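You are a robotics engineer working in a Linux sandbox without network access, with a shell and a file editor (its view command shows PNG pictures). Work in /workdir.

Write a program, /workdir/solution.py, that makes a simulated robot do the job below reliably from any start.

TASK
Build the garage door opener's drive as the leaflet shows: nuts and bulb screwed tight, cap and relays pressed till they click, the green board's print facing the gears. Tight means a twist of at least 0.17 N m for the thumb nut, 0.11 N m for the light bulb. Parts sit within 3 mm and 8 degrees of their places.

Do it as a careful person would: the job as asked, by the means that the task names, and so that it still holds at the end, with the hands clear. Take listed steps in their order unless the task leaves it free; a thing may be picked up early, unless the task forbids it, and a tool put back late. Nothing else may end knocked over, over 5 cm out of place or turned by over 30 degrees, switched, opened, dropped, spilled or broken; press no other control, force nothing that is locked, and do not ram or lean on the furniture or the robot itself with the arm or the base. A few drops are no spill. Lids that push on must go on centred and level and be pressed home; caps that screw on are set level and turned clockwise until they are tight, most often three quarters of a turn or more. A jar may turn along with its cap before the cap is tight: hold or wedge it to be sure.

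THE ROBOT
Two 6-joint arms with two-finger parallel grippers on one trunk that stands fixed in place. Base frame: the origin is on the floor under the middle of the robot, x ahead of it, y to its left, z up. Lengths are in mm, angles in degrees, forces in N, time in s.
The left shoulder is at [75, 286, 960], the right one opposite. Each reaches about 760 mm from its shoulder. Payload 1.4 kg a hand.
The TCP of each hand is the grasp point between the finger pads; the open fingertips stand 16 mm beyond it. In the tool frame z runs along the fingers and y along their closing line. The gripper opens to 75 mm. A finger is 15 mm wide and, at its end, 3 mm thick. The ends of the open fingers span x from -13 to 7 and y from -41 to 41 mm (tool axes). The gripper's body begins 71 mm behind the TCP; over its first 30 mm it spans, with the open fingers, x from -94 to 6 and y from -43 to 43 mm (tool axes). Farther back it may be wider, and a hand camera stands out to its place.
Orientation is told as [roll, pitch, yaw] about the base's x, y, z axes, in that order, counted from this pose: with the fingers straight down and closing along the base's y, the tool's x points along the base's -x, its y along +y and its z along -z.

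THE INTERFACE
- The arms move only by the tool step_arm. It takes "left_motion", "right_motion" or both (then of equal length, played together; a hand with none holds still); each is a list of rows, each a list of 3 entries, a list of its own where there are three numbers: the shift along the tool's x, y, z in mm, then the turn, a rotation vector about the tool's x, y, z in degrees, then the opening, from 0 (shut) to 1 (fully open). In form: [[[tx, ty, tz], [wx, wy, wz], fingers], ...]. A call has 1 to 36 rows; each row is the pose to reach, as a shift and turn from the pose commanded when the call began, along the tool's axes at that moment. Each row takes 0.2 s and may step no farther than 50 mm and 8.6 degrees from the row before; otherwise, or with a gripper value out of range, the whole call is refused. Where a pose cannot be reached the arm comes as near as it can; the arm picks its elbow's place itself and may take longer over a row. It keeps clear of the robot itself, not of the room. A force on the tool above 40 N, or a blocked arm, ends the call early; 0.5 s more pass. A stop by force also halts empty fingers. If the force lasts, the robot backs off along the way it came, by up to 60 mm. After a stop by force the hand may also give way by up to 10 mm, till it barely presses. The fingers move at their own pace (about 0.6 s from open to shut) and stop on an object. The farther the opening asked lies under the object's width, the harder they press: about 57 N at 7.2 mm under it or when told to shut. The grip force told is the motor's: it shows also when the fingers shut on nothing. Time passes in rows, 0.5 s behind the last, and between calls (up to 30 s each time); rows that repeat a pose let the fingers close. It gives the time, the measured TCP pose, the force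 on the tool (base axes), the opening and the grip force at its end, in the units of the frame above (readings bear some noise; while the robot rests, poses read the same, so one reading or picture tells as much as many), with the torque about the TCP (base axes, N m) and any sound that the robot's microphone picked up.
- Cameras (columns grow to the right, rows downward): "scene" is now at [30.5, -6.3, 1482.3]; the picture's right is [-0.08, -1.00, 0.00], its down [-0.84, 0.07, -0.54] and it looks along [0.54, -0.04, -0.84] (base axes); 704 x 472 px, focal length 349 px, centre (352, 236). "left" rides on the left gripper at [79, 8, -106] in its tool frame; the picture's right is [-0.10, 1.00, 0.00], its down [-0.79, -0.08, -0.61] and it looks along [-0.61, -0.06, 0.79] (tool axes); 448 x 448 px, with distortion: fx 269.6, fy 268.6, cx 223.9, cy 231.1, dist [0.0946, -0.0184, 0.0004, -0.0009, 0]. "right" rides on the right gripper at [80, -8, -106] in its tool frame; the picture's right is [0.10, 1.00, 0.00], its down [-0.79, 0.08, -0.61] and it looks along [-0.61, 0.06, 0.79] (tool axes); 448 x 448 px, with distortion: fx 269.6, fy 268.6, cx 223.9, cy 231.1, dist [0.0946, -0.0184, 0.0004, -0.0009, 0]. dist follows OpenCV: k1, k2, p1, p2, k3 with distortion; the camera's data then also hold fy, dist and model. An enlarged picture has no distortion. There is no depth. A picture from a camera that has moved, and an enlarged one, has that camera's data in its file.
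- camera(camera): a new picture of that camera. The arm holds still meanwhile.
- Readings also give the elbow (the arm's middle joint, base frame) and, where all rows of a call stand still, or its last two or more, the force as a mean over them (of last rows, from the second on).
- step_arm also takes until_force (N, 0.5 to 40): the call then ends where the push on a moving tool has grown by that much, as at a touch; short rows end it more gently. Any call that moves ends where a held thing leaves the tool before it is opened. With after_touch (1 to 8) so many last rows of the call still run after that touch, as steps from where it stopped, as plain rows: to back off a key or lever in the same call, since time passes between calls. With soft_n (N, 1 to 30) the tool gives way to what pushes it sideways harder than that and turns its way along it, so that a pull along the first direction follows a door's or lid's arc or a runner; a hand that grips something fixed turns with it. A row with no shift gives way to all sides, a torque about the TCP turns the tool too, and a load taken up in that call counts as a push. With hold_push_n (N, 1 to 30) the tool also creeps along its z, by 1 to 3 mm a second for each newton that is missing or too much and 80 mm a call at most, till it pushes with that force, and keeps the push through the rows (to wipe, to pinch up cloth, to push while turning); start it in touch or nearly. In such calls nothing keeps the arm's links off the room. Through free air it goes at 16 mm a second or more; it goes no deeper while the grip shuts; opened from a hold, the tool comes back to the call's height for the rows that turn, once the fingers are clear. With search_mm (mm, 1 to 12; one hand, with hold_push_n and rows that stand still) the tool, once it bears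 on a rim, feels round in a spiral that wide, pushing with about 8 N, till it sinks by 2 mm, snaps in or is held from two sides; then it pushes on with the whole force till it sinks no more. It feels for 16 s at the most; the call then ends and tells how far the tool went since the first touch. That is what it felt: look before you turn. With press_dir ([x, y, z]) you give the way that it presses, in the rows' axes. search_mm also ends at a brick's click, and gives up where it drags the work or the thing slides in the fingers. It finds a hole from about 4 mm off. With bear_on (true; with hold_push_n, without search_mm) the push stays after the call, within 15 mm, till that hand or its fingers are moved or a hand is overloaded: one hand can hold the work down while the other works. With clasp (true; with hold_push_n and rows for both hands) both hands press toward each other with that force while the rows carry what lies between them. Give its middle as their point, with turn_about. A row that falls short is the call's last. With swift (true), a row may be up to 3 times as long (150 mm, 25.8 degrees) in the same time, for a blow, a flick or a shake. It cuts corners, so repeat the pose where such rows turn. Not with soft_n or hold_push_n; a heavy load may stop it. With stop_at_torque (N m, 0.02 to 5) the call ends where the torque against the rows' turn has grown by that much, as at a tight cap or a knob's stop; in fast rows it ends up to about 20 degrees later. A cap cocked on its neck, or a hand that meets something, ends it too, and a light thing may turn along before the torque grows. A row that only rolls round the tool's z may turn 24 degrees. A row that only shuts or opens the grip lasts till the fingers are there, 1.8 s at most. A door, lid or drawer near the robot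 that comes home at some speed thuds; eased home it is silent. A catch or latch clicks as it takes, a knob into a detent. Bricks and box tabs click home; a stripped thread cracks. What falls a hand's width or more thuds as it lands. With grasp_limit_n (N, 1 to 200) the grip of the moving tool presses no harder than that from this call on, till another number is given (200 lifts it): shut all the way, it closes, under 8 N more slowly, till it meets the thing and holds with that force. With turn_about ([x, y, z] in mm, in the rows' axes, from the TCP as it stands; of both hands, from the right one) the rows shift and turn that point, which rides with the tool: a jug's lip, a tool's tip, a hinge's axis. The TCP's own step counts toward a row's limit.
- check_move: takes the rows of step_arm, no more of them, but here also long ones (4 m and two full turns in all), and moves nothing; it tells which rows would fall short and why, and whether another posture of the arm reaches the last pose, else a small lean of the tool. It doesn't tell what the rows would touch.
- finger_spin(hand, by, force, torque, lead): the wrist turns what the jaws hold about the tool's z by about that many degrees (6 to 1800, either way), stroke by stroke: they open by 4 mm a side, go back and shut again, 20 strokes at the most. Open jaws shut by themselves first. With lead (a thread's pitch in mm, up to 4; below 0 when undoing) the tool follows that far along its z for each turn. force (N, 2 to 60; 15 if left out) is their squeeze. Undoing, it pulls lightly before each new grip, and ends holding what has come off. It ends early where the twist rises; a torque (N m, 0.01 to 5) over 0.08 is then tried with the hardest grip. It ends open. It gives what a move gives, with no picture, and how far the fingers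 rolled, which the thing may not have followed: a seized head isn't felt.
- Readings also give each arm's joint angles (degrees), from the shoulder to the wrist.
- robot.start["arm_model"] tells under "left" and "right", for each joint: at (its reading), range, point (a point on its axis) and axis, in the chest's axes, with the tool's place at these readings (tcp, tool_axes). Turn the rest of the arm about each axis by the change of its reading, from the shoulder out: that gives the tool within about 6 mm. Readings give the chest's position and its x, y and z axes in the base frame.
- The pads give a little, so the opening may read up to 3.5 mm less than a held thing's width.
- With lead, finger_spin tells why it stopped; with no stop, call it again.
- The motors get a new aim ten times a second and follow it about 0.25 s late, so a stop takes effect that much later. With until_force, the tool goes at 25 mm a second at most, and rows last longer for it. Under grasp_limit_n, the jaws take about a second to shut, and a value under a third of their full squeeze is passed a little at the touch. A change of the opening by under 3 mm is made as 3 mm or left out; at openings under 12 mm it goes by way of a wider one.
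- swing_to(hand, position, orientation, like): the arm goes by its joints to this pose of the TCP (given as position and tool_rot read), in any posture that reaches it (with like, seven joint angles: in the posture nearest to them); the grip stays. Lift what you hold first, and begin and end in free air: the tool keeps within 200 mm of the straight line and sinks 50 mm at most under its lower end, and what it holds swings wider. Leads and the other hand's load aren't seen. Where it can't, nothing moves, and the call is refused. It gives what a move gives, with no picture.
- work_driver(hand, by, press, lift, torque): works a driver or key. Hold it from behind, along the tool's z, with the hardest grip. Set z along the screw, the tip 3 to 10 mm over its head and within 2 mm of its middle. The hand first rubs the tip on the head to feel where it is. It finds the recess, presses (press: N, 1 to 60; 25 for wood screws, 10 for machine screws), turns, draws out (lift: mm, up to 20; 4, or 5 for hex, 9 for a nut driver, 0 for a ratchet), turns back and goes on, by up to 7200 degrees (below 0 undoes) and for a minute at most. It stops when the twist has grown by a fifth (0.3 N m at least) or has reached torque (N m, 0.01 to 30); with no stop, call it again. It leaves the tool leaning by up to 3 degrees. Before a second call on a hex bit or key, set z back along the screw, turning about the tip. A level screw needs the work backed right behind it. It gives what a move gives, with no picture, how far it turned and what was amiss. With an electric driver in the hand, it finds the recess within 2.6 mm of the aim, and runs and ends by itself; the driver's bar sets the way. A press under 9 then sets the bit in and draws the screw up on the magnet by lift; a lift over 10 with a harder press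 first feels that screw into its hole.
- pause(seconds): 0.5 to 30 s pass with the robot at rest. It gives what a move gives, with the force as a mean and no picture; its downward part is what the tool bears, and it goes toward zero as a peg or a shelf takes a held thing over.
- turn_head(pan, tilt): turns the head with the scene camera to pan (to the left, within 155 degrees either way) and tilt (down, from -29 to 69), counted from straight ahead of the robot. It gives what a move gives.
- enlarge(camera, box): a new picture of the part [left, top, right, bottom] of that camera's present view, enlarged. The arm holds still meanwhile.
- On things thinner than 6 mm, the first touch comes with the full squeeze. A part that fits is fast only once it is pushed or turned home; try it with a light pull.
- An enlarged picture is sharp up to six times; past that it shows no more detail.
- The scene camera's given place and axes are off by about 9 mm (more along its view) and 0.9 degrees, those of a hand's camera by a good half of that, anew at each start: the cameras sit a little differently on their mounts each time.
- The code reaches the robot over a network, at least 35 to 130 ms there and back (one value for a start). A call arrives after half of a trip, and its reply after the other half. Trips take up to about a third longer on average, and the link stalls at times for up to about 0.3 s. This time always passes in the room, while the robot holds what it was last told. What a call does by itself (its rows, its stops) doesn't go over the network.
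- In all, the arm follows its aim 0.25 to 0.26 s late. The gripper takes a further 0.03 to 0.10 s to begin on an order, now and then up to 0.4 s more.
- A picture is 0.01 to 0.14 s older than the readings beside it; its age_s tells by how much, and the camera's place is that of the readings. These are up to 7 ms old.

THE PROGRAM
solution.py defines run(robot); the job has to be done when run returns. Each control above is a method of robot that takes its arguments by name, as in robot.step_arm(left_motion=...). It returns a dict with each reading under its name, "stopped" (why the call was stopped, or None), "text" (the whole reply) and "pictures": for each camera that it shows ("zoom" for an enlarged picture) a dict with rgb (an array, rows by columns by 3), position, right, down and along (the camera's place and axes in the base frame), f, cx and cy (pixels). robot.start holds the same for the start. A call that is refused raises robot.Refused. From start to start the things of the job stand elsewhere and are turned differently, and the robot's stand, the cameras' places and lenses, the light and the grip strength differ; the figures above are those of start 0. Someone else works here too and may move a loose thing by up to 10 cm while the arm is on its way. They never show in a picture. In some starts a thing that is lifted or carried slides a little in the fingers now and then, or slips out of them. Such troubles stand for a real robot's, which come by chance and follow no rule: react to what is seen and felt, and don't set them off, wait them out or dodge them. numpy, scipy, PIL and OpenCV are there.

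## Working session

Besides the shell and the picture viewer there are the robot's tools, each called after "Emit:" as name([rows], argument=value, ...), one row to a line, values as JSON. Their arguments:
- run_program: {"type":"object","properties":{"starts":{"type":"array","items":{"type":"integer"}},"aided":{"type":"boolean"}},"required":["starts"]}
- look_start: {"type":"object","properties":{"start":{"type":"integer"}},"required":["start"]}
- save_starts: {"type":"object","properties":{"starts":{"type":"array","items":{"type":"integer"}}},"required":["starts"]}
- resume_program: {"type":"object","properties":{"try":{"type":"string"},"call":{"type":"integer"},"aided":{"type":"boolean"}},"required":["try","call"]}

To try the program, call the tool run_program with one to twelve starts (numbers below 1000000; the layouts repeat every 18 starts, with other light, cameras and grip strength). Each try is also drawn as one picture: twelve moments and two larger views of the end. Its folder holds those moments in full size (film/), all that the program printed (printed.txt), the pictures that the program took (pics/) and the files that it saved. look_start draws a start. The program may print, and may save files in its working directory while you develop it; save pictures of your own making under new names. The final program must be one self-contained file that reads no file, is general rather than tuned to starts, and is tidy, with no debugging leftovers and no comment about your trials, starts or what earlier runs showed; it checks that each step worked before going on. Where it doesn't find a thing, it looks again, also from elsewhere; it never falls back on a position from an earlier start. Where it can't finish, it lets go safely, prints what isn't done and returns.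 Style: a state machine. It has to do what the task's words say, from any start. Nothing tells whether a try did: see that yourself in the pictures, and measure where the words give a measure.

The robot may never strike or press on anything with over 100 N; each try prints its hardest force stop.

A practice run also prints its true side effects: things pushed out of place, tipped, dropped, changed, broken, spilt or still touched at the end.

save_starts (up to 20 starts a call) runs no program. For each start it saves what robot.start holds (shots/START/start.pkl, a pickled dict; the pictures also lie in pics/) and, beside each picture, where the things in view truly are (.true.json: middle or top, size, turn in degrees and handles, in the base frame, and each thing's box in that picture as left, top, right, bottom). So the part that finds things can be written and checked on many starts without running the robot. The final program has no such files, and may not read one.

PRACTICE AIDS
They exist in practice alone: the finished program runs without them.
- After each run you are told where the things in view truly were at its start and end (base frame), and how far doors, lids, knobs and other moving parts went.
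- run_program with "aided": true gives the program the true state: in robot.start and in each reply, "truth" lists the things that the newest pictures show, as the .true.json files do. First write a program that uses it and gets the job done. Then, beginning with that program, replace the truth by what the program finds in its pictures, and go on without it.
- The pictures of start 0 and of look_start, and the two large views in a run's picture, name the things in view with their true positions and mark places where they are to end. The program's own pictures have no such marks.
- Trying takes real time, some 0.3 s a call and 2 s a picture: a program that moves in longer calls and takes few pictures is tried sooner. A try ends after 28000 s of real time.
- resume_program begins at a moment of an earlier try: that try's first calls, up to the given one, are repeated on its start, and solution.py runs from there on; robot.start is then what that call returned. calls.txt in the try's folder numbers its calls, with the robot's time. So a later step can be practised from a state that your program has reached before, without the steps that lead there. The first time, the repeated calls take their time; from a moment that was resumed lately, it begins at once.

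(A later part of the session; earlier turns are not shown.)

```bash
cd /workdir; cat src/a_geometry.py src/b_shape.py src/d_things.py
```

```text
# ---------------------------------------------------------------------------------------------
# Geometry: poses are 4 x 4 matrices, lengths are in mm and angles in degrees
# ---------------------------------------------------------------------------------------------
EX, EY, EZ = np.eye(3)
DEG = np.pi / 180
FINGERS_DOWN = np.diag([-1.0, 1.0, -1.0])


def norm(v):
    return np.linalg.norm(v, axis=-1)


def unit(v):
    v = np.asarray(v, float)
    return v / np.maximum(norm(v), 1e-9)[..., None]


def cross(a, b):
    a, b = np.asarray(a, float), np.asarray(b, float)
    return a[..., [1, 2, 0]] * b[..., [2, 0, 1]] - a[..., [2, 0, 1]] * b[..., [1, 2, 0]]


def rot(vector):
    """The rotation matrix of a rotation vector."""
    return cv2.Rodrigues(np.asarray(vector, float) * DEG)[0]


def rotvec(R):
    """The rotation vectors of rotation matrices."""
    skew = (R[..., [2, 0, 1], [1, 2, 0]] - R[..., [1, 2, 0], [2, 0, 1]]) / 2
    cosine = (R[..., 0, 0] + R[..., 1, 1] + R[..., 2, 2] - 1) / 2
    return unit(skew) * np.arctan2(norm(skew), cosine)[..., None] / DEG


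def turns(axis, degrees):
    """Rotation matrices about the x, y or z axis (0, 1, 2), for any array of angles."""
    degrees = np.asarray(degrees, float)
    R = np.zeros(degrees.shape + (3, 3))
    a, b = (axis + 1) % 3, (axis + 2) % 3
    R[..., axis, axis] = 1
    R[..., a, a] = R[..., b, b] = np.cos(degrees * DEG)
    R[..., b, a] = np.sin(degrees * DEG)
    R[..., a, b] = -R[..., b, a]
    return R


def pose(R=np.eye(3), at=(0, 0, 0)):
    T = np.zeros(np.broadcast_shapes(R.shape[:-2], np.shape(at)[:-1]) + (4, 4))
    T[..., :3, :3], T[..., :3, 3], T[..., 3, 3] = R, at, 1
    return T


def inv(T):
    back = np.swapaxes(T[..., :3, :3], -1, -2)
    return pose(back, -(back @ T[..., :3, 3:])[..., 0])


def apply(T, points):
    """Points moved by one pose, or by each of an array of poses."""
    offset = T[:3, 3] if T.ndim == 2 else T[..., None, :3, 3]
    return np.asarray(points, float) @ np.swapaxes(T[..., :3, :3], -1, -2) + offset


def shifted(T, by):
    return pose(T[..., :3, :3], T[..., :3, 3] + by)


def turned(T, vector, about):
    """T turned about a point; the vector and the point are in T's parent frame."""
    R = rot(vector)
    return pose(R, about - R @ about) @ T


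def nudged(T, step):
    """T shifted by step[:3] and turned about its own origin by step[3:], in its parent's axes."""
    return pose(rot(step[3:]) @ T[:3, :3], T[:3, 3] + step[:3])


def difference(A, B):
    """The step that nudges B to A."""
    return np.concatenate([A[..., :3, 3] - B[..., :3, 3], rotvec(A @ inv(B))], -1)


def angle(a, b):
    return np.arccos(np.clip(unit(a) @ unit(b), -1, 1)) / DEG


def arc(a, b):
    """The shortest rotation vector that takes direction a to direction b."""
    axis = cross(a, b)
    if norm(axis) < 1e-6:
        axis = cross(a, EX if abs(unit(a)[0]) < 0.9 else EY)
    return unit(axis) * angle(a, b)


def heading(v):
    return np.arctan2(v[..., 1], v[..., 0]) / DEG


def level(bearing):
    """The horizontal unit vector of a heading."""
    return turns(2, bearing)[..., 0]


def wrap(degrees, period=360):
    return (degrees + period / 2) % period - period / 2


def aim(bearing, lean, roll=0.0):
    """Tool axes: fingers down with the camera behind, leant toward the bearing, then sideways."""
    return turns(2, bearing) @ turns(1, -np.asarray(lean)) @ turns(0, roll) @ FINGERS_DOWN


def from_rpy(rpy):
    return aim(rpy[2], -rpy[1], rpy[0])


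def to_rpy(R):
    R = R @ FINGERS_DOWN
    return [heading(R[2, [2, 1]]), -np.arcsin(R[2, 0]) / DEG, heading(R[:, 0])]


def spread(shift, turn):
    """The information matrix of a pose known to so many mm and degrees."""
    return np.diag(1 / np.r_[np.broadcast_to(shift, 3), np.broadcast_to(turn, 3)] ** 2)


def recentred(information, arm):
    """An information matrix for nudges about a point that lies at arm from the present one."""
    lever = np.eye(6)
    lever[:3, 3:] = cross(arm, np.eye(3)).T * DEG
    return lever.T @ information @ lever


def in_axes(information, R):
    """An information matrix given along the axes R, restated in their parent's axes."""
    both = np.kron(np.eye(2), R[:3, :3])
    return both @ information @ both.T
# ---------------------------------------------------------------------------------------------
# Shapes: the edges that a camera can see of a thing, and the solids that hide or block others
# ---------------------------------------------------------------------------------------------
class Shape:
    def __init__(self, spacing=1.2):
        self.spacing = spacing
        self.edges = np.zeros((0, 7))     # point, tangent, weight
        self.flanks = np.zeros((0, 10))   # point on axis, axis, radius, slope, side, weight
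        self.tubes = np.zeros((0, 10))    # foot, axis, length, outer and inner radius, radius with teeth
        self.boxes = np.zeros((0, 6))     # lowest and highest corner
        self.globe = None                 # centre, radius, and the height where it begins

    def path(self, points, weight=1.0, closed=False):
        points = np.array(points, float)
        for a, b in zip(points, np.roll(points, -1, 0) if closed else points[1:]):
            n = max(1, round(np.linalg.norm(b - a) / self.spacing))
            along = a + np.outer((np.arange(n) + 0.5) / n, b - a)
            self.edges = np.r_[self.edges, np.c_[along, np.tile(np.r_[unit(b - a), weight], (n, 1))]]
        return self

    def ring(self, centre, radius, axis=EZ, weight=1.0):
        n = max(14, round(2 * np.pi * radius / self.spacing))
        u = unit(cross(axis, EY))
        phi = np.arange(n)[:, None] * 2 * np.pi / n
        out = np.cos(phi) * u + np.sin(phi) * cross(axis, u)
        self.edges = np.r_[self.edges, np.c_[centre + radius * out, cross(axis, out), np.full(n, weight)]]
        return self

    def lathe(self, profile, at=(0, 0, 0), axis=EZ, bore=0.0):
        """A turned body. The profile lists (radius, height, weight of the edge there), upward."""
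        at = np.array(at, float)
        for r, h, weight in profile:
            self.ring(at + h * axis, r, axis, weight)
        for (r0, h0, _), (r1, h1, _) in zip(profile, profile[1:]):
            if h1 <= h0:
                continue
            n = max(1, round((h1 - h0) / self.spacing))
            for t in (np.arange(n) + 0.5) / n:
                row = np.r_[at + (h0 + t * (h1 - h0)) * axis, axis, r0 + t * (r1 - r0), (r1 - r0) / (h1 - h0)]
                self.flanks = np.r_[self.flanks, [np.r_[row, 1, 1], np.r_[row, -1, 1]]]
            self.tube(at + h0 * axis, h1 - h0, min(r0, r1), bore, axis, max(r0, r1))
        return self

    def ball(self, height, radius, lowest):
        """A globe on the z axis, above the given latitude."""
        latitudes = np.linspace(lowest, 88, 9) * DEG
        profile = np.c_[radius * np.cos(latitudes), height + radius * np.sin(latitudes)]
        for (r0, h0), (r1, h1) in zip(profile, profile[1:]):
            self.tube(h0 * EZ, h1 - h0, min(r0, r1), widest=max(r0, r1))
        self.globe = height * EZ, radius, profile[0, 1]
        return self

    def tube(self, foot, length, outer, inner=0.0, axis=EZ, widest=0.0):
        self.tubes = np.r_[self.tubes, [np.r_[foot, axis, length, outer, inner, max(outer, widest)]]]
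        return self

    def teeth(self, count, root, tip, low, high, bore, pointed=False):
        tooth = ((root, -0.5), (tip, 0)) if pointed else ((root, -0.37), (tip, -0.13), (tip, 0.13), (root, 0.37))
        corners = np.array([r * level(360 * (k + d) / count) for k in range(count) for r, d in tooth])
        fine, self.spacing = self.spacing, 1.0 if pointed else min(3.0, 60 / count)
        for z in (low, high):
            self.path(corners + z * EZ, 0.5, closed=True)
        self.spacing = 4.5
        for corner in corners[norm(corners) > (root + tip) / 2]:
            self.path([corner + low * EZ, corner + high * EZ], 0.5)
        self.spacing = fine
        return self.tube(low * EZ, high - low, root, bore, widest=tip)

    def box(self, low, high, weight=1.0):
        self.boxes = np.r_[self.boxes, [np.r_[low, high]]]
        if weight:
            corners = [(low[0], low[1]), (high[0], low[1]), (high[0], high[1]), (low[0], high[1])]
            for z in (low[2], high[2]):
                self.path([(*c, z) for c in corners], weight, closed=True)
            for c in corners:
                self.path([(*c, low[2]), (*c, high[2])], weight)
        return self

    def bevelled_box(self, low, high, bevel):
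        for k, inset in enumerate(bevel * (1 - np.eye(3))):
            self.box(low + inset, high - inset, 0)
            for face in (low[k], high[k]):
                corners = np.where([(0, 0), (0, 1), (1, 1), (1, 0)], np.delete(high, k) - bevel, np.delete(low, k) + bevel)
                self.path(np.insert(corners, k, face, 1), 0.7, closed=True)
        return self

    def outline(self, eye):
        """Points, tangents and weights of all edges for an eye at this place, hidden or not."""
        centre, axis, (radius, slope, side, weight) = self.flanks[:, :3], self.flanks[:, 3:6], self.flanks[:, 6:].T
        up = np.sum((eye - centre) * axis, 1)
        out = eye - centre - up[:, None] * axis
        cosine = (radius + slope * up) / np.maximum(np.linalg.norm(out, axis=1), 1e-6)
        out = unit(out)
        out = cosine[:, None] * out + (side * np.sqrt(np.maximum(1 - cosine ** 2, 0)))[:, None] * cross(axis, out)
        flank = np.c_[centre + radius[:, None] * out, unit(axis + slope[:, None] * out), weight * (abs(cosine) < 1)]
        if self.globe is None:
            return np.r_[self.edges, flank]
        centre, radius, lowest = self.globe
        toward, sine = unit(eye - centre), min(1.0, radius / norm(eye - centre))
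        out = level(np.arange(0, 360, 4.0)) @ rot(arc(EZ, toward)).T
        rim = centre + radius * (sine * toward + np.sqrt(1 - sine ** 2) * out)
        return np.r_[self.edges, flank, np.c_[rim, cross(toward, out), rim[:, 2] > lowest]]

    def hulls(self):
        """For each solid, points whose convex hull it is."""
        phi = np.arange(14)[:, None] * 2 * np.pi / 14
        for row in self.tubes:
            u = unit(cross(row[3:6], EY))
            rim = row[:3] + (row[7] + row[9]) / 2 * (np.cos(phi) * u + np.sin(phi) * cross(row[3:6], u))
            yield np.r_[rim, rim + row[6] * row[3:6]]
        for row in self.boxes:
            yield np.array(list(itertools.product(*row.reshape(2, 3).T)))

    def hides(self, points, eye, grow=-0.12):
        """Which points the solids, grown by so much, hide from the eye."""
        ray = (points - eye).astype(np.float32)
        end = (1 - 0.3 / np.linalg.norm(ray, axis=1))[:, None]
        hidden = np.zeros(len(points), bool)
        with np.errstate(divide='ignore', invalid='ignore'):
            if len(self.boxes):
                near, far = 0, end
                for k in range(3):
                    a = (self.boxes[:, k] - grow - eye[k]).astype(np.float32) / ray[:, k, None]
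                    b = (self.boxes[:, k + 3] + grow - eye[k]).astype(np.float32) / ray[:, k, None]
                    near, far = np.maximum(near, np.minimum(a, b)), np.minimum(far, np.maximum(a, b))
                hidden |= (near < far).any(1)
            if len(self.tubes):
                axis, (length, outer, inner) = self.tubes[:, 3:6], self.tubes[:, 6:9].T
                start = eye - self.tubes[:, :3]
                height, climb = np.sum(start * axis, 1), ray @ axis.T
                start = start - height[:, None] * axis
                a, b = (-grow - height) / climb, (length + grow - height) / climb
                square = np.sum(ray ** 2, 1)[:, None] - climb ** 2
                middle = -(ray @ start.T) / square
                miss = np.sum(start ** 2, 1) - middle ** 2 * square
                half = np.sqrt(((outer + grow) ** 2 - miss) / square)
                near = np.maximum(np.maximum(np.minimum(a, b), middle - half), 0)
                far = np.minimum(np.minimum(np.maximum(a, b), middle + half), end)
                half = np.sqrt((np.where(inner > 0, inner - grow, 0) ** 2 - miss) / square)
                hidden |= ((near < far) & ~((near > middle - half) & (far < middle + half))).any(1)
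        return hidden

    def distance(self, points):
        """How far each point is from the nearest solid; bores count as filled."""
        best = np.full(len(points), 1e3)
        if len(self.boxes):
            out = np.maximum(self.boxes[:, :3] - points[:, None], points[:, None] - self.boxes[:, 3:])
            best = np.min(np.linalg.norm(np.maximum(out, 0), axis=2) + np.minimum(out.max(2), 0), 1)
        if len(self.tubes):
            axis, length, outer = self.tubes[:, 3:6], self.tubes[:, 6], self.tubes[:, 9]
            off = points[:, None] - self.tubes[:, :3]
            height = np.sum(off * axis, 2)
            side = np.sqrt(np.maximum(np.sum(off ** 2, 2) - height ** 2, 0)) - outer
            over = np.maximum(-height, height - length)
            gap = np.hypot(np.maximum(side, 0), np.maximum(over, 0)) + np.minimum(np.maximum(side, over), 0)
            best = np.minimum(best, gap.min(1))
        return best
# ---------------------------------------------------------------------------------------------
# The kit. Parts have their origin in the middle of their underside; the chassis has it on the
# bench, with x toward the motor and y toward the board
# ---------------------------------------------------------------------------------------------
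FLOOR = 6.8
BOSS, STUB, CUP, SOCKET = (-45.0, -4.9), (-45.1, -51.8), (26.1, -52.1), (-99.1, 60.5)
STUDS, RELAY_SOCKETS = [(-89.2, -4.8), (-1.0, -4.9)], [(72.15, -52.3), (106.15, -52.3)]
GUIDES = [(-54.2, 72.3), (4.3, 72.3)]
TRAY_TOP = 12.0


def chassis_shape():
    shape = Shape(2.5).box((-125, -85, 0), (125, 85, FLOOR), 0)
    for side in (-1, 1):
        shape.path([(-122, 85 * side, FLOOR), (122, 85 * side, FLOOR)], 0.5)
        shape.box((124 * side - 1, -85, 0), (124 * side + 1, 85, 13.6), 0)
        shape.path([(125 * side, -85, 13.6), (125 * side, 85, 13.6)], 0.4)
    shape.path([(-113.4, -75, 7), (-63.2, -75, 7), (-63.2, -48.9, 7), (-113.4, -48.9, 7)], 0.7, closed=True)
    motor = [(31.9, 30.7, 0.6), (31.9, 44.2, 0), (36, 44.2, 0.6), (36, 96.6, 0.6), (31.9, 96.6, 0), (31.9, 110.1, 0.6)]
    shape.lathe(motor, (0, 34.9, 46.3), EX).box((44.7, 10.4, FLOOR), (96, 54.2, 20), 0.4)
    shape.spacing = 1.5
    shape.lathe([(4.4, -24, 0), (4.4, 30.7, 0)], (0, 34.9, 46.3), EX).tube((-64, 34.9, 46.3), 38, 9.5, 0, EX)
    shape.box((-75.9, 27.9, FLOOR), (-69.3, 41, 54.6), 0.7)
    for at, outer, inner, top in ((BOSS, 14.86, 9.96, 24.2), (CUP, 20.8, 18, 25.8), (SOCKET, 17, 13.4, 35.15)):
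        shape.lathe([(outer, FLOOR, 1), (outer, top, 1)], (*at, 0), bore=inner).ring((*at, top), inner)
    for at in STUDS:
        shape.lathe([(3.9, FLOOR, 1), (3.9, 95.8, 0), (2.9, 97, 1)], (*at, 0))
    shape.lathe([(6.9, FLOOR, 1), (6.9, 39.5, 1), (3.85, 39.5, 0), (3.85, 62.7, 0), (2.8, 63.9, 1)], (*STUB, 0))
< truncated lines 324-341 >
...    for x in (-62, -18) if side == 'left' else ():
            shape.box((x - 5, -18, TRAY_TOP), (x + 5, 18, 21), 0)
    shape.spacing = 2
    if holders and side == 'left':
        shape.lathe([(13, TRAY_TOP, 0.5), (13, 29, 0.5)], (-72, 84, 0), bore=6.5)
        for x in (0.5, 72.5):
            shape.lathe([(4.6, TRAY_TOP, 0), (4.6, 21.3, 1)], (x, -84.5, 0))
    elif holders:
        shape.lathe([(20.7, TRAY_TOP, 0.5), (20.7, 27.8, 1)], (78.4, 84.6, 0), bore=14)
        for x, y in itertools.product((-27.2, 27.2), (79.9, 88.6)):
            shape.box((x - 4.6, y - 2.4, TRAY_TOP), (x + 4.6, y + 2.4, 36), 0.3)
    return shape


CHASSIS = chassis_shape()
LEAFLET = Shape(6).box((-214, 0, 0), (214, 3, 303), 0).path(
    [(-214, 0, 0), (214, 0, 0), (214, 0, 303), (-214, 0, 303)], closed=True)
LEAFLET_LEAN = turns(0, -31)
GRIP_POINT = np.array([-0.5, 0.0, 9.0])


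def tilts(*rings):
    """Orientations with the axis tilted: each ring gives a tilt and in how many directions."""
    return [rot(level(360 * k / count) * tilt) for tilt, count in rings for k in range(count)]


def yawed(step, span, *faces):
    return [turns(2, yaw) @ face for yaw in np.arange(0, span, step) for face in faces or [np.eye(3)]]


EITHER_END = tilts((0, 1), (180, 1))
LEANING = tilts((24, 8), (44, 12), (70, 12), (110, 12), (150, 10))


class Kind:
    """A kind of part. It may rest on a flat surface or lean on something. A grip is its azimuth, the width
    there, its point or height on the axis, and a cost. The part fits its place after any turn by spin, and its
    edges repeat after a turn by pitch."""
    face = EZ

    def __init__(self, name, colour, count, shape, grips, rests=EITHER_END, leans=LEANING, spin=15, pitch=0,
                 reversible=False, squeeze=200):
        self.name, self.colour, self.count, self.shape, self.grips = name, colour, count, shape, grips
        self.rests, self.leans, self.pitch, self.reversible, self.squeeze = rests, leans, pitch, reversible, squeeze
        self.round = spin < 90
        self.spins = self.spin(np.arange(0, 360, spin))
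        skin = np.concatenate(list(shape.hulls()))
        self.height, self.width = skin[:, 2].max(), 2 * norm(skin[:, :2]).max()
        self.middle = EZ * self.height / 2
        self.skin = shape.edges[::max(1, len(shape.edges) // 120), :3]

    @property
    def flip(self):
        return pose(turns(0, 180), 2 * self.middle)

    @staticmethod
    def spin(degrees):
        return pose(turns(2, degrees))

    def at(self, R, middle):
        """The pose with this orientation and this middle."""
        return pose(R, middle - R @ self.middle)

    def slant(self, view, X):
        """The cosine of the angle at which the part's face is seen."""
        return unit(apply(inv(X), view.T[:3, 3]) - self.middle) @ self.face

    def telling(self, view, X):
        """How surely a picture shows that the part is this way round (up to 1) or the other (down to -1)."""
        return np.clip((abs(self.slant(view, X)) - 0.15) / 0.45, 0, 1)

    def ways(self, X):
        """The poses that come to the same."""
        return np.array([X, X @ self.flip][:1 + self.reversible])

    def sightings(self, poses, view, stiffness, reach, others):
        """Like search, also trying the teeth at other turns."""
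        reaches = (10, 7, 5, 3) if view.steady else (16, 11, 7, 5, 3)
        matches = search(self.shape, poses, view, stiffness, reach, others, best=4, reaches=reaches)
        if self.pitch:
            poses = [match.X @ self.spin(self.pitch * k / 4) for match in matches[:2] for k in range(4)]
            matches += search(self.shape, poses, view, stiffness, 4, others, reaches=reaches[-4:])
        return sorted(matches, key=lambda match: -match.evidence)


class Marked(Kind):
    """A part whose outline is much the same either way round; only a mark on its face tells."""

    def telling(self, view, X):
        weight, facing = super().telling(view, X), self.slant(view, X) > 0
        if weight == 0:
            return 0.0
        shown = np.clip(self.mark(view, X if facing else X @ self.flip), -0.8, 1)
        debug('mark', self.slant(view, X), shown)
        return weight * (shown if facing else -shown)


class Board(Marked):
    """The printed side carries pieces that are not green."""
    face = -EY
    PIECES = np.array([[(x, -7.6, z) for x in (11, 14, 17) for z in (12, 15, 18)]])
    PLAIN = np.array([[(x, -0.8, z) for x in (-12, -4, 4) for z in (35.5, 37.5, 39.5)]])

    @property
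    def flip(self):
        return self.spin(180)

    def mark(self, view, X):
        redness = view.tones()[..., 0].copy()
        pieces, plain = (np.median(view.sample(redness, apply(X, grid))) for grid in (self.PIECES, self.PLAIN))
        return (pieces - plain - 0.15) / 0.1


class Relay(Marked):
    """The top carries a label with a fine rim."""
    LABEL = np.array([6.5, 9.0])

    def mark(self, view, X):
        top, axes = apply(X, 2 * self.middle), X[:3, :2].T
        near, grain, far = np.array([
            [line_contrast(view, top + side * self.LABEL[k] * axes[k], (self.LABEL[1 - k] - 2) * axes[1 - k], axes[k])
             for k in (0, 1)] for side in (-1, 0, 1)])
        debug('label', np.sort([*near, *far]) * 100, grain * 100)
        return 2 * np.log(np.sort([*near, *far])[2] / (0.012 + 1.5 * grain.mean()) + 1e-3)


class Capacitor(Marked):
    """The top carries pins; the bottom is smooth."""
    DISC = np.array([[(x, y, 61.3) for x in np.arange(-15, 15.1, 0.5)] for y in np.arange(-15, 15.1, 0.5)])

    @property
    def flip(self):
        return pose(turns(0, 180), 61 * EZ)

    def mark(self, view, X):
        tones = view.sample(view.tones(), apply(X, self.DISC)) * (2, 2, 1)
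        detail = norm(cv2.GaussianBlur(tones, (0, 0), 1) - cv2.GaussianBlur(tones, (0, 0), 3))
        return 2 * np.log(np.percentile(detail[norm(self.DISC[..., :2]) < 10.5], 97) / 0.07 + 1e-3)


def turned_part(profile, bore=0.0, mouths=(), spacing=1.2):
    shape = Shape(spacing).lathe(profile, bore=bore)
    for radius, height in mouths:
        shape.ring(height * EZ, radius)
    return shape


def gear_shape(count, root, tip, rim, hub, height, bore):
    hub = turned_part([(hub, rim, 0.6), (hub, height, 1)], bore, [(bore + 0.1, 0), (bore + 0.1, height)])
    return hub.teeth(count, root, tip, 0, rim, bore)


def plate_shape():
    shape = Shape(1.5).box((-59, -16, 0), (59, 16, 5))
    for (x, radius), z in itertools.product(((-44.1, 4.7), (0, 10), (44.1, 4.7)), (0, 5)):
        shape.ring((x, 0, z), radius)
    return shape


def board_shape():
    shape = Shape(1.5).box((-30, -0.8, 0), (30, 0.8, 56))
    shape.box((7, -7.6, 7.5), (21, -0.8, 21.2), 0.8).box((-19, -3.5, 9), (3, -0.8, 19), 0.4)
    shape.box((-19, -2.5, 24.7), (-9, -0.8, 31.6), 0.4).tube((12.8, -0.8, 28.6), 4, 3.6, 0, -EY)
    shape.path([(-14.4, -0.9, 49.4), (-14.4, -0.9, 42.5), (-9.4, -0.9, 42.5)])
    return shape.path([(6.3, -0.9, 49.4), (6.3, -0.9, 42.5)])


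def bulb_shape():
    neck = [(9.6, 0, 0.7), (13.2, 3.7, 0), (13.2, 21.9, 0.7), (15.86, 32, 0), (19.5, 41.8, 0)]
    return turned_part(neck, spacing=1.5).ball(53.07, 22.5, -30)


BUSHING = Kind(
    'bushing', 'orange', 2,
    turned_part([(9, 0, 1), (9.5, 0.5, 0.5), (9.5, 12.5, 0.6), (13, 12.5, 1), (13, 16.6, 0.5), (12.5, 17.1, 1)], 6.5,
                [(7.15, 0), (7.35, 17.1)]),
    [(0, 26, 16, 0), (0, 26, 18.5, 1), (0, 19, 2, 1), (0, 19, -0.5, 2)], EITHER_END + tilts((74, 18)))
SHAFT = Kind(
    'shaft', 'light', 1,
    turned_part([(4.9, 0, 1.5), (6, 1.1, 0.5), (6, 20.4, 0.5), (9, 20.4, 1), (9, 30.4, 1), (6, 30.4, 1), (6, 102.5, 1),
                 (4.45, 104, 1.5)], spacing=1.5),
    [(0, 12, 80, 0), (0, 12, 94, 0.5), (0, 12, 48, 1)], tilts((0, 1), (92, 36)), tilts((6, 4), (82, 24)))
DRIVE_GEAR = Kind(
    'drive gear', 'light', 1, gear_shape(32, 26.1, 29, 14.1, 12.5, 28.1, 6.4),
    [(0, 25, 26.5, 0), (0, 25, 28.5, 1), (0, 58, 3, 4)], leans=tilts((19, 12), (90, 12), (145, 12)), pitch=11.25)
LIMIT_GEAR = Kind(
    'limit gear', 'orange', 1, gear_shape(18, 14.1, 17, 10, 8.5, 21.8, 4.25),
    [(0, 17, 22.5, 0), (0, 34, 11, 3), (0, 34, 1, 4)], pitch=20)
SPROCKET = Kind(
    'sprocket', 'dark', 1, gear_shape(8, 14.1, 20, 4.1, 10.8, 16, 6.55), [(0, 21.6, 17, 0), (0, 40, -1, 6)], pitch=45)
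SPACER = Kind(
    'spacer', 'dark', 2, turned_part([(7.95, 0, 1), (7.95, 70, 1)], 4.4, [(4.4, 0), (4.4, 70)], 1.5),
    [(0, 16, 60, 0), (0, 16, 45, 1), (0, 16, 20, 2)], tilts((0, 1), (90, 30)), tilts((78, 24)), reversible=True)
PLATE = Kind(
    'plate', 'blue', 1, plate_shape(), [(0, 32, 5, 0), (0, 32, 7, 1), (0, 32, (-42, 0, 5), 8), (0, 32, (42, 0, 5), 8)], yawed(7.5, 180), yawed(15, 360, turns(1, 7)),
    spin=180, reversible=True)
NUT = Kind(
    'thumb nut', 'light', 2,
    turned_part([(8, 0, 1), (8, 4, 0.6)], 4.3, [(5, 0), (4.6, 14)]).teeth(24, 11.5, 12.5, 4, 14, 4.3, pointed=True),
    [(0, 25, 12.5, 0), (0, 25, 16, 1.5), (0, 25, 3, 1.5)], EITHER_END + tilts((90, 18)), pitch=15)
CAP = Kind(
    'cap', 'red', 1, turned_part([(10, 0, 1), (10, 9, 0.5), (10, 11.5, 1), (8, 13.55, 1)], mouths=[(6.3, 0)]),
    [(0, 20, 13, 0), (0, 20, 15.5, 1.5), (0, 20, 1, 0.5), (0, 20, -2, 2)], EITHER_END + tilts((90, 18)))
BOARD = Board(
    'board', 'green', 1, board_shape(), 
    [(azimuth, 60, height, cost) for azimuth in (90, 270) for height, cost in ((47, 0), (36, 1), (15, 3))]
    + [(azimuth, 1.6, (x, 0, 50), 2 + abs(x) / 10) for azimuth in (0, 180) for x in (-18, 0, 18)],
    yawed(12, 360), yawed(20, 360, turns(0, -90)), spin=360)
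CAPACITOR = Capacitor(
    'capacitor', 'light', 1,
    turned_part([(16, 0, 1), (17.5, 1.5, 1), (17.5, 59.3, 0.7), (16.3, 60, 0), (16.3, 61.3, 1)], spacing=1.5).tube(
        61.3 * EZ, 8, 0.1, widest=8),
    [(0, 35, 48, 0), (0, 35, 32, 0.5), (0, 35, 16, 1)], tilts((0, 1), (90, 30)), tilts((20, 8), (74, 20), (106, 20)))
RELAY = Relay(
    'relay', 'yellow', 2, Shape().bevelled_box((-10, -13, 0), (10, 13, 30), 1.2),
    [(azimuth, width, height, cost) for azimuth, width in ((0, 26), (90, 20))
     for height, cost in ((23, 0), (28, 1), (7, 0.5), (2, 1.5))],
    yawed(15, 180, turns(1, 90), turns(0, 90), np.eye(3)),
    yawed(20, 360, turns(1, 66), turns(0, 25) @ turns(1, 90)), spin=180)
BULB = Kind(
    'bulb', 'light', 1, bulb_shape(), [(0, 45, 53, 0), (0, 26.4, 12, 2)], tilts((0, 1), (79, 30)),
    tilts((10, 5), (66, 16), (92, 16)), squeeze=25)
KINDS = [PLATE, BOARD, RELAY, CAP, LIMIT_GEAR, BUSHING, DRIVE_GEAR, BULB, CAPACITOR, SPACER, SPROCKET, SHAFT, NUT]


class Step:
    """A part and its seat in the chassis. The fit is close from entry mm over the seat on, and from clear mm
    up the part can move sideways. One that is pressed or screwed home first comes to rest at most so high."""

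    def __init__(self, name, kind, at, height, entry, clear=0.0, rest=0.0, click=False, thread=None):
        self.name, self.kind, self.seat = name, kind, pose(at=(*at, height))
        self.entry, self.clear, self.rest, self.click, self.thread = entry, max(clear, entry), rest, click, thread


Thread = collections.namedtuple('Thread', 'lead tight squeeze')     # mm a turn, N m, N
NUT_THREAD, BULB_THREAD = Thread(1.25, 0.17, 44), Thread(3.6, 0.11, 14)
STEPS = [
    Step('lower bushing', BUSHING, BOSS, 12.0, 12.3),
    Step('shaft', SHAFT, BOSS, 8.8, 20.4),
    Step('limit gear', LIMIT_GEAR, STUB, 39.7, 24.2),
    Step('drive gear', DRIVE_GEAR, BOSS, 39.5, 73.3),
    Step('first spacer', SPACER, STUDS[0], FLOOR, 90.2),
    Step('second spacer', SPACER, STUDS[1], FLOOR, 90.2),
    Step('plate', PLATE, BOSS, 76.8, 20.2, clear=36.0),
    Step('upper bushing', BUSHING, BOSS, 69.3, 43.5),
    Step('first thumb nut', NUT, STUDS[0], 81.8, 15.2, rest=8.0, thread=NUT_THREAD),
    Step('second thumb nut', NUT, STUDS[1], 81.8, 15.2, rest=8.0, thread=NUT_THREAD),
    Step('sprocket', SPROCKET, BOSS, 86.4, 26.4),
    Step('cap', CAP, BOSS, 102.5, 10.3, rest=5.0, click=True),
    Step('board', BOARD, np.mean(GUIDES, 0), FLOOR, 25.8),
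    Step('capacitor', CAPACITOR, CUP, FLOOR, 19.0),
    Step('first relay', RELAY, RELAY_SOCKETS[0], 15.4, 6.2, rest=2.0, click=True),
    Step('second relay', RELAY, RELAY_SOCKETS[1], 15.4, 6.2, rest=2.0, click=True),
    Step('bulb', BULB, SOCKET, 16.4, 18.8, rest=9.5, thread=BULB_THREAD),
]


# ---------------------------------------------------------------------------------------------
# The hand, in the tool's axes
# ---------------------------------------------------------------------------------------------
FULLY_OPEN = 75.0
FINGER = np.array([  # z, the back edge's x, and how far the inner and outer face lie beyond the pad
    (16, -4, 0.5, 2.5), (14.5, -6.3, 0.15, 2.75), (-13, -30.2, 1.1, 7.8), (-45, -56, 3, 21.3), (-65, -72, 3, 27.5)])
FINGER_FRONT = 6.5


def finger_section(z):
    return [np.interp(-z, -FINGER[:, 0], column) for column in FINGER[:, 1:].T]


def finger_outline():
    """Edges of the open fingers as the hand's camera sees them."""
    shape = Shape(1.0)
    for side in (-1, 1):
        def corners(*points):
            return [(x, side * (FULLY_OPEN / 2 + y), z) for x, y, z in points]
        shape.path(corners(*[(FINGER_FRONT, outer, z) for z, _, _, outer in FINGER[1:]]))
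        shape.path(corners((-6.3, 0.15, 14.5), (-36.75, 1.4, -20.5)))
        shape.path(corners((5, 0.75, 16), (-4, 0.55, 16)), 3)
        shape.path(corners((FINGER_FRONT, 0.3, 0), (FINGER_FRONT, 3.05, -45)), 0.3)
    return shape


def finger_solids(gap):
    """What hides things from the hand's camera."""
    shape = Shape().box((-100, -70, -100), (8, 70, -60), 0)
    levels = [16.5, 9, 0, -12, -26, -42, -60]
    for side, (far, near) in itertools.product((-1, 1), zip(levels, levels[1:])):
        back, _, outer = finger_section(near)
        low, high = sorted([side * (gap / 2 + 0.6), side * (gap / 2 + outer + 1)])
        shape.box((back - 0.5, low, near), (FINGER_FRONT + 0.5, high, far), 0)
    return shape


def hand_spheres(gap, shut=None):
    """Spheres that cover fingers, gripper, camera and wrist: rows of x, y, z and radius. The fingertips may be
    covered at a second gap as well."""
    rows = [(x, y, -88, 22) for x in (-76, -44, -12) for y in (-40, 0, 40)]
    rows += [(-44, 0, -130, 45), (-44, 0, -180, 45), (-44, 0, -240, 52), (84, 0, -112, 26), (45, 0, -125, 18)]
    for side, z in itertools.product((-1, 1), (14.5, 10, 4.5, -2, -10, -20, -33, -48, -63)):
        back, inner, outer = finger_section(z)
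        radius = max(1.5, (outer - inner) / 2)
        count = int(np.clip((FINGER_FRONT - back) / (2.2 * radius), 3, 5))
        for x in np.linspace(back + 0.8 * radius, FINGER_FRONT - 0.8 * radius, count):
            rows.append((x, side * (gap / 2 + inner + radius), z, radius))
            if shut is not None and z > 5:
                rows.append((x, side * (shut / 2 + inner + radius), z, radius))
    return np.array(rows)
```

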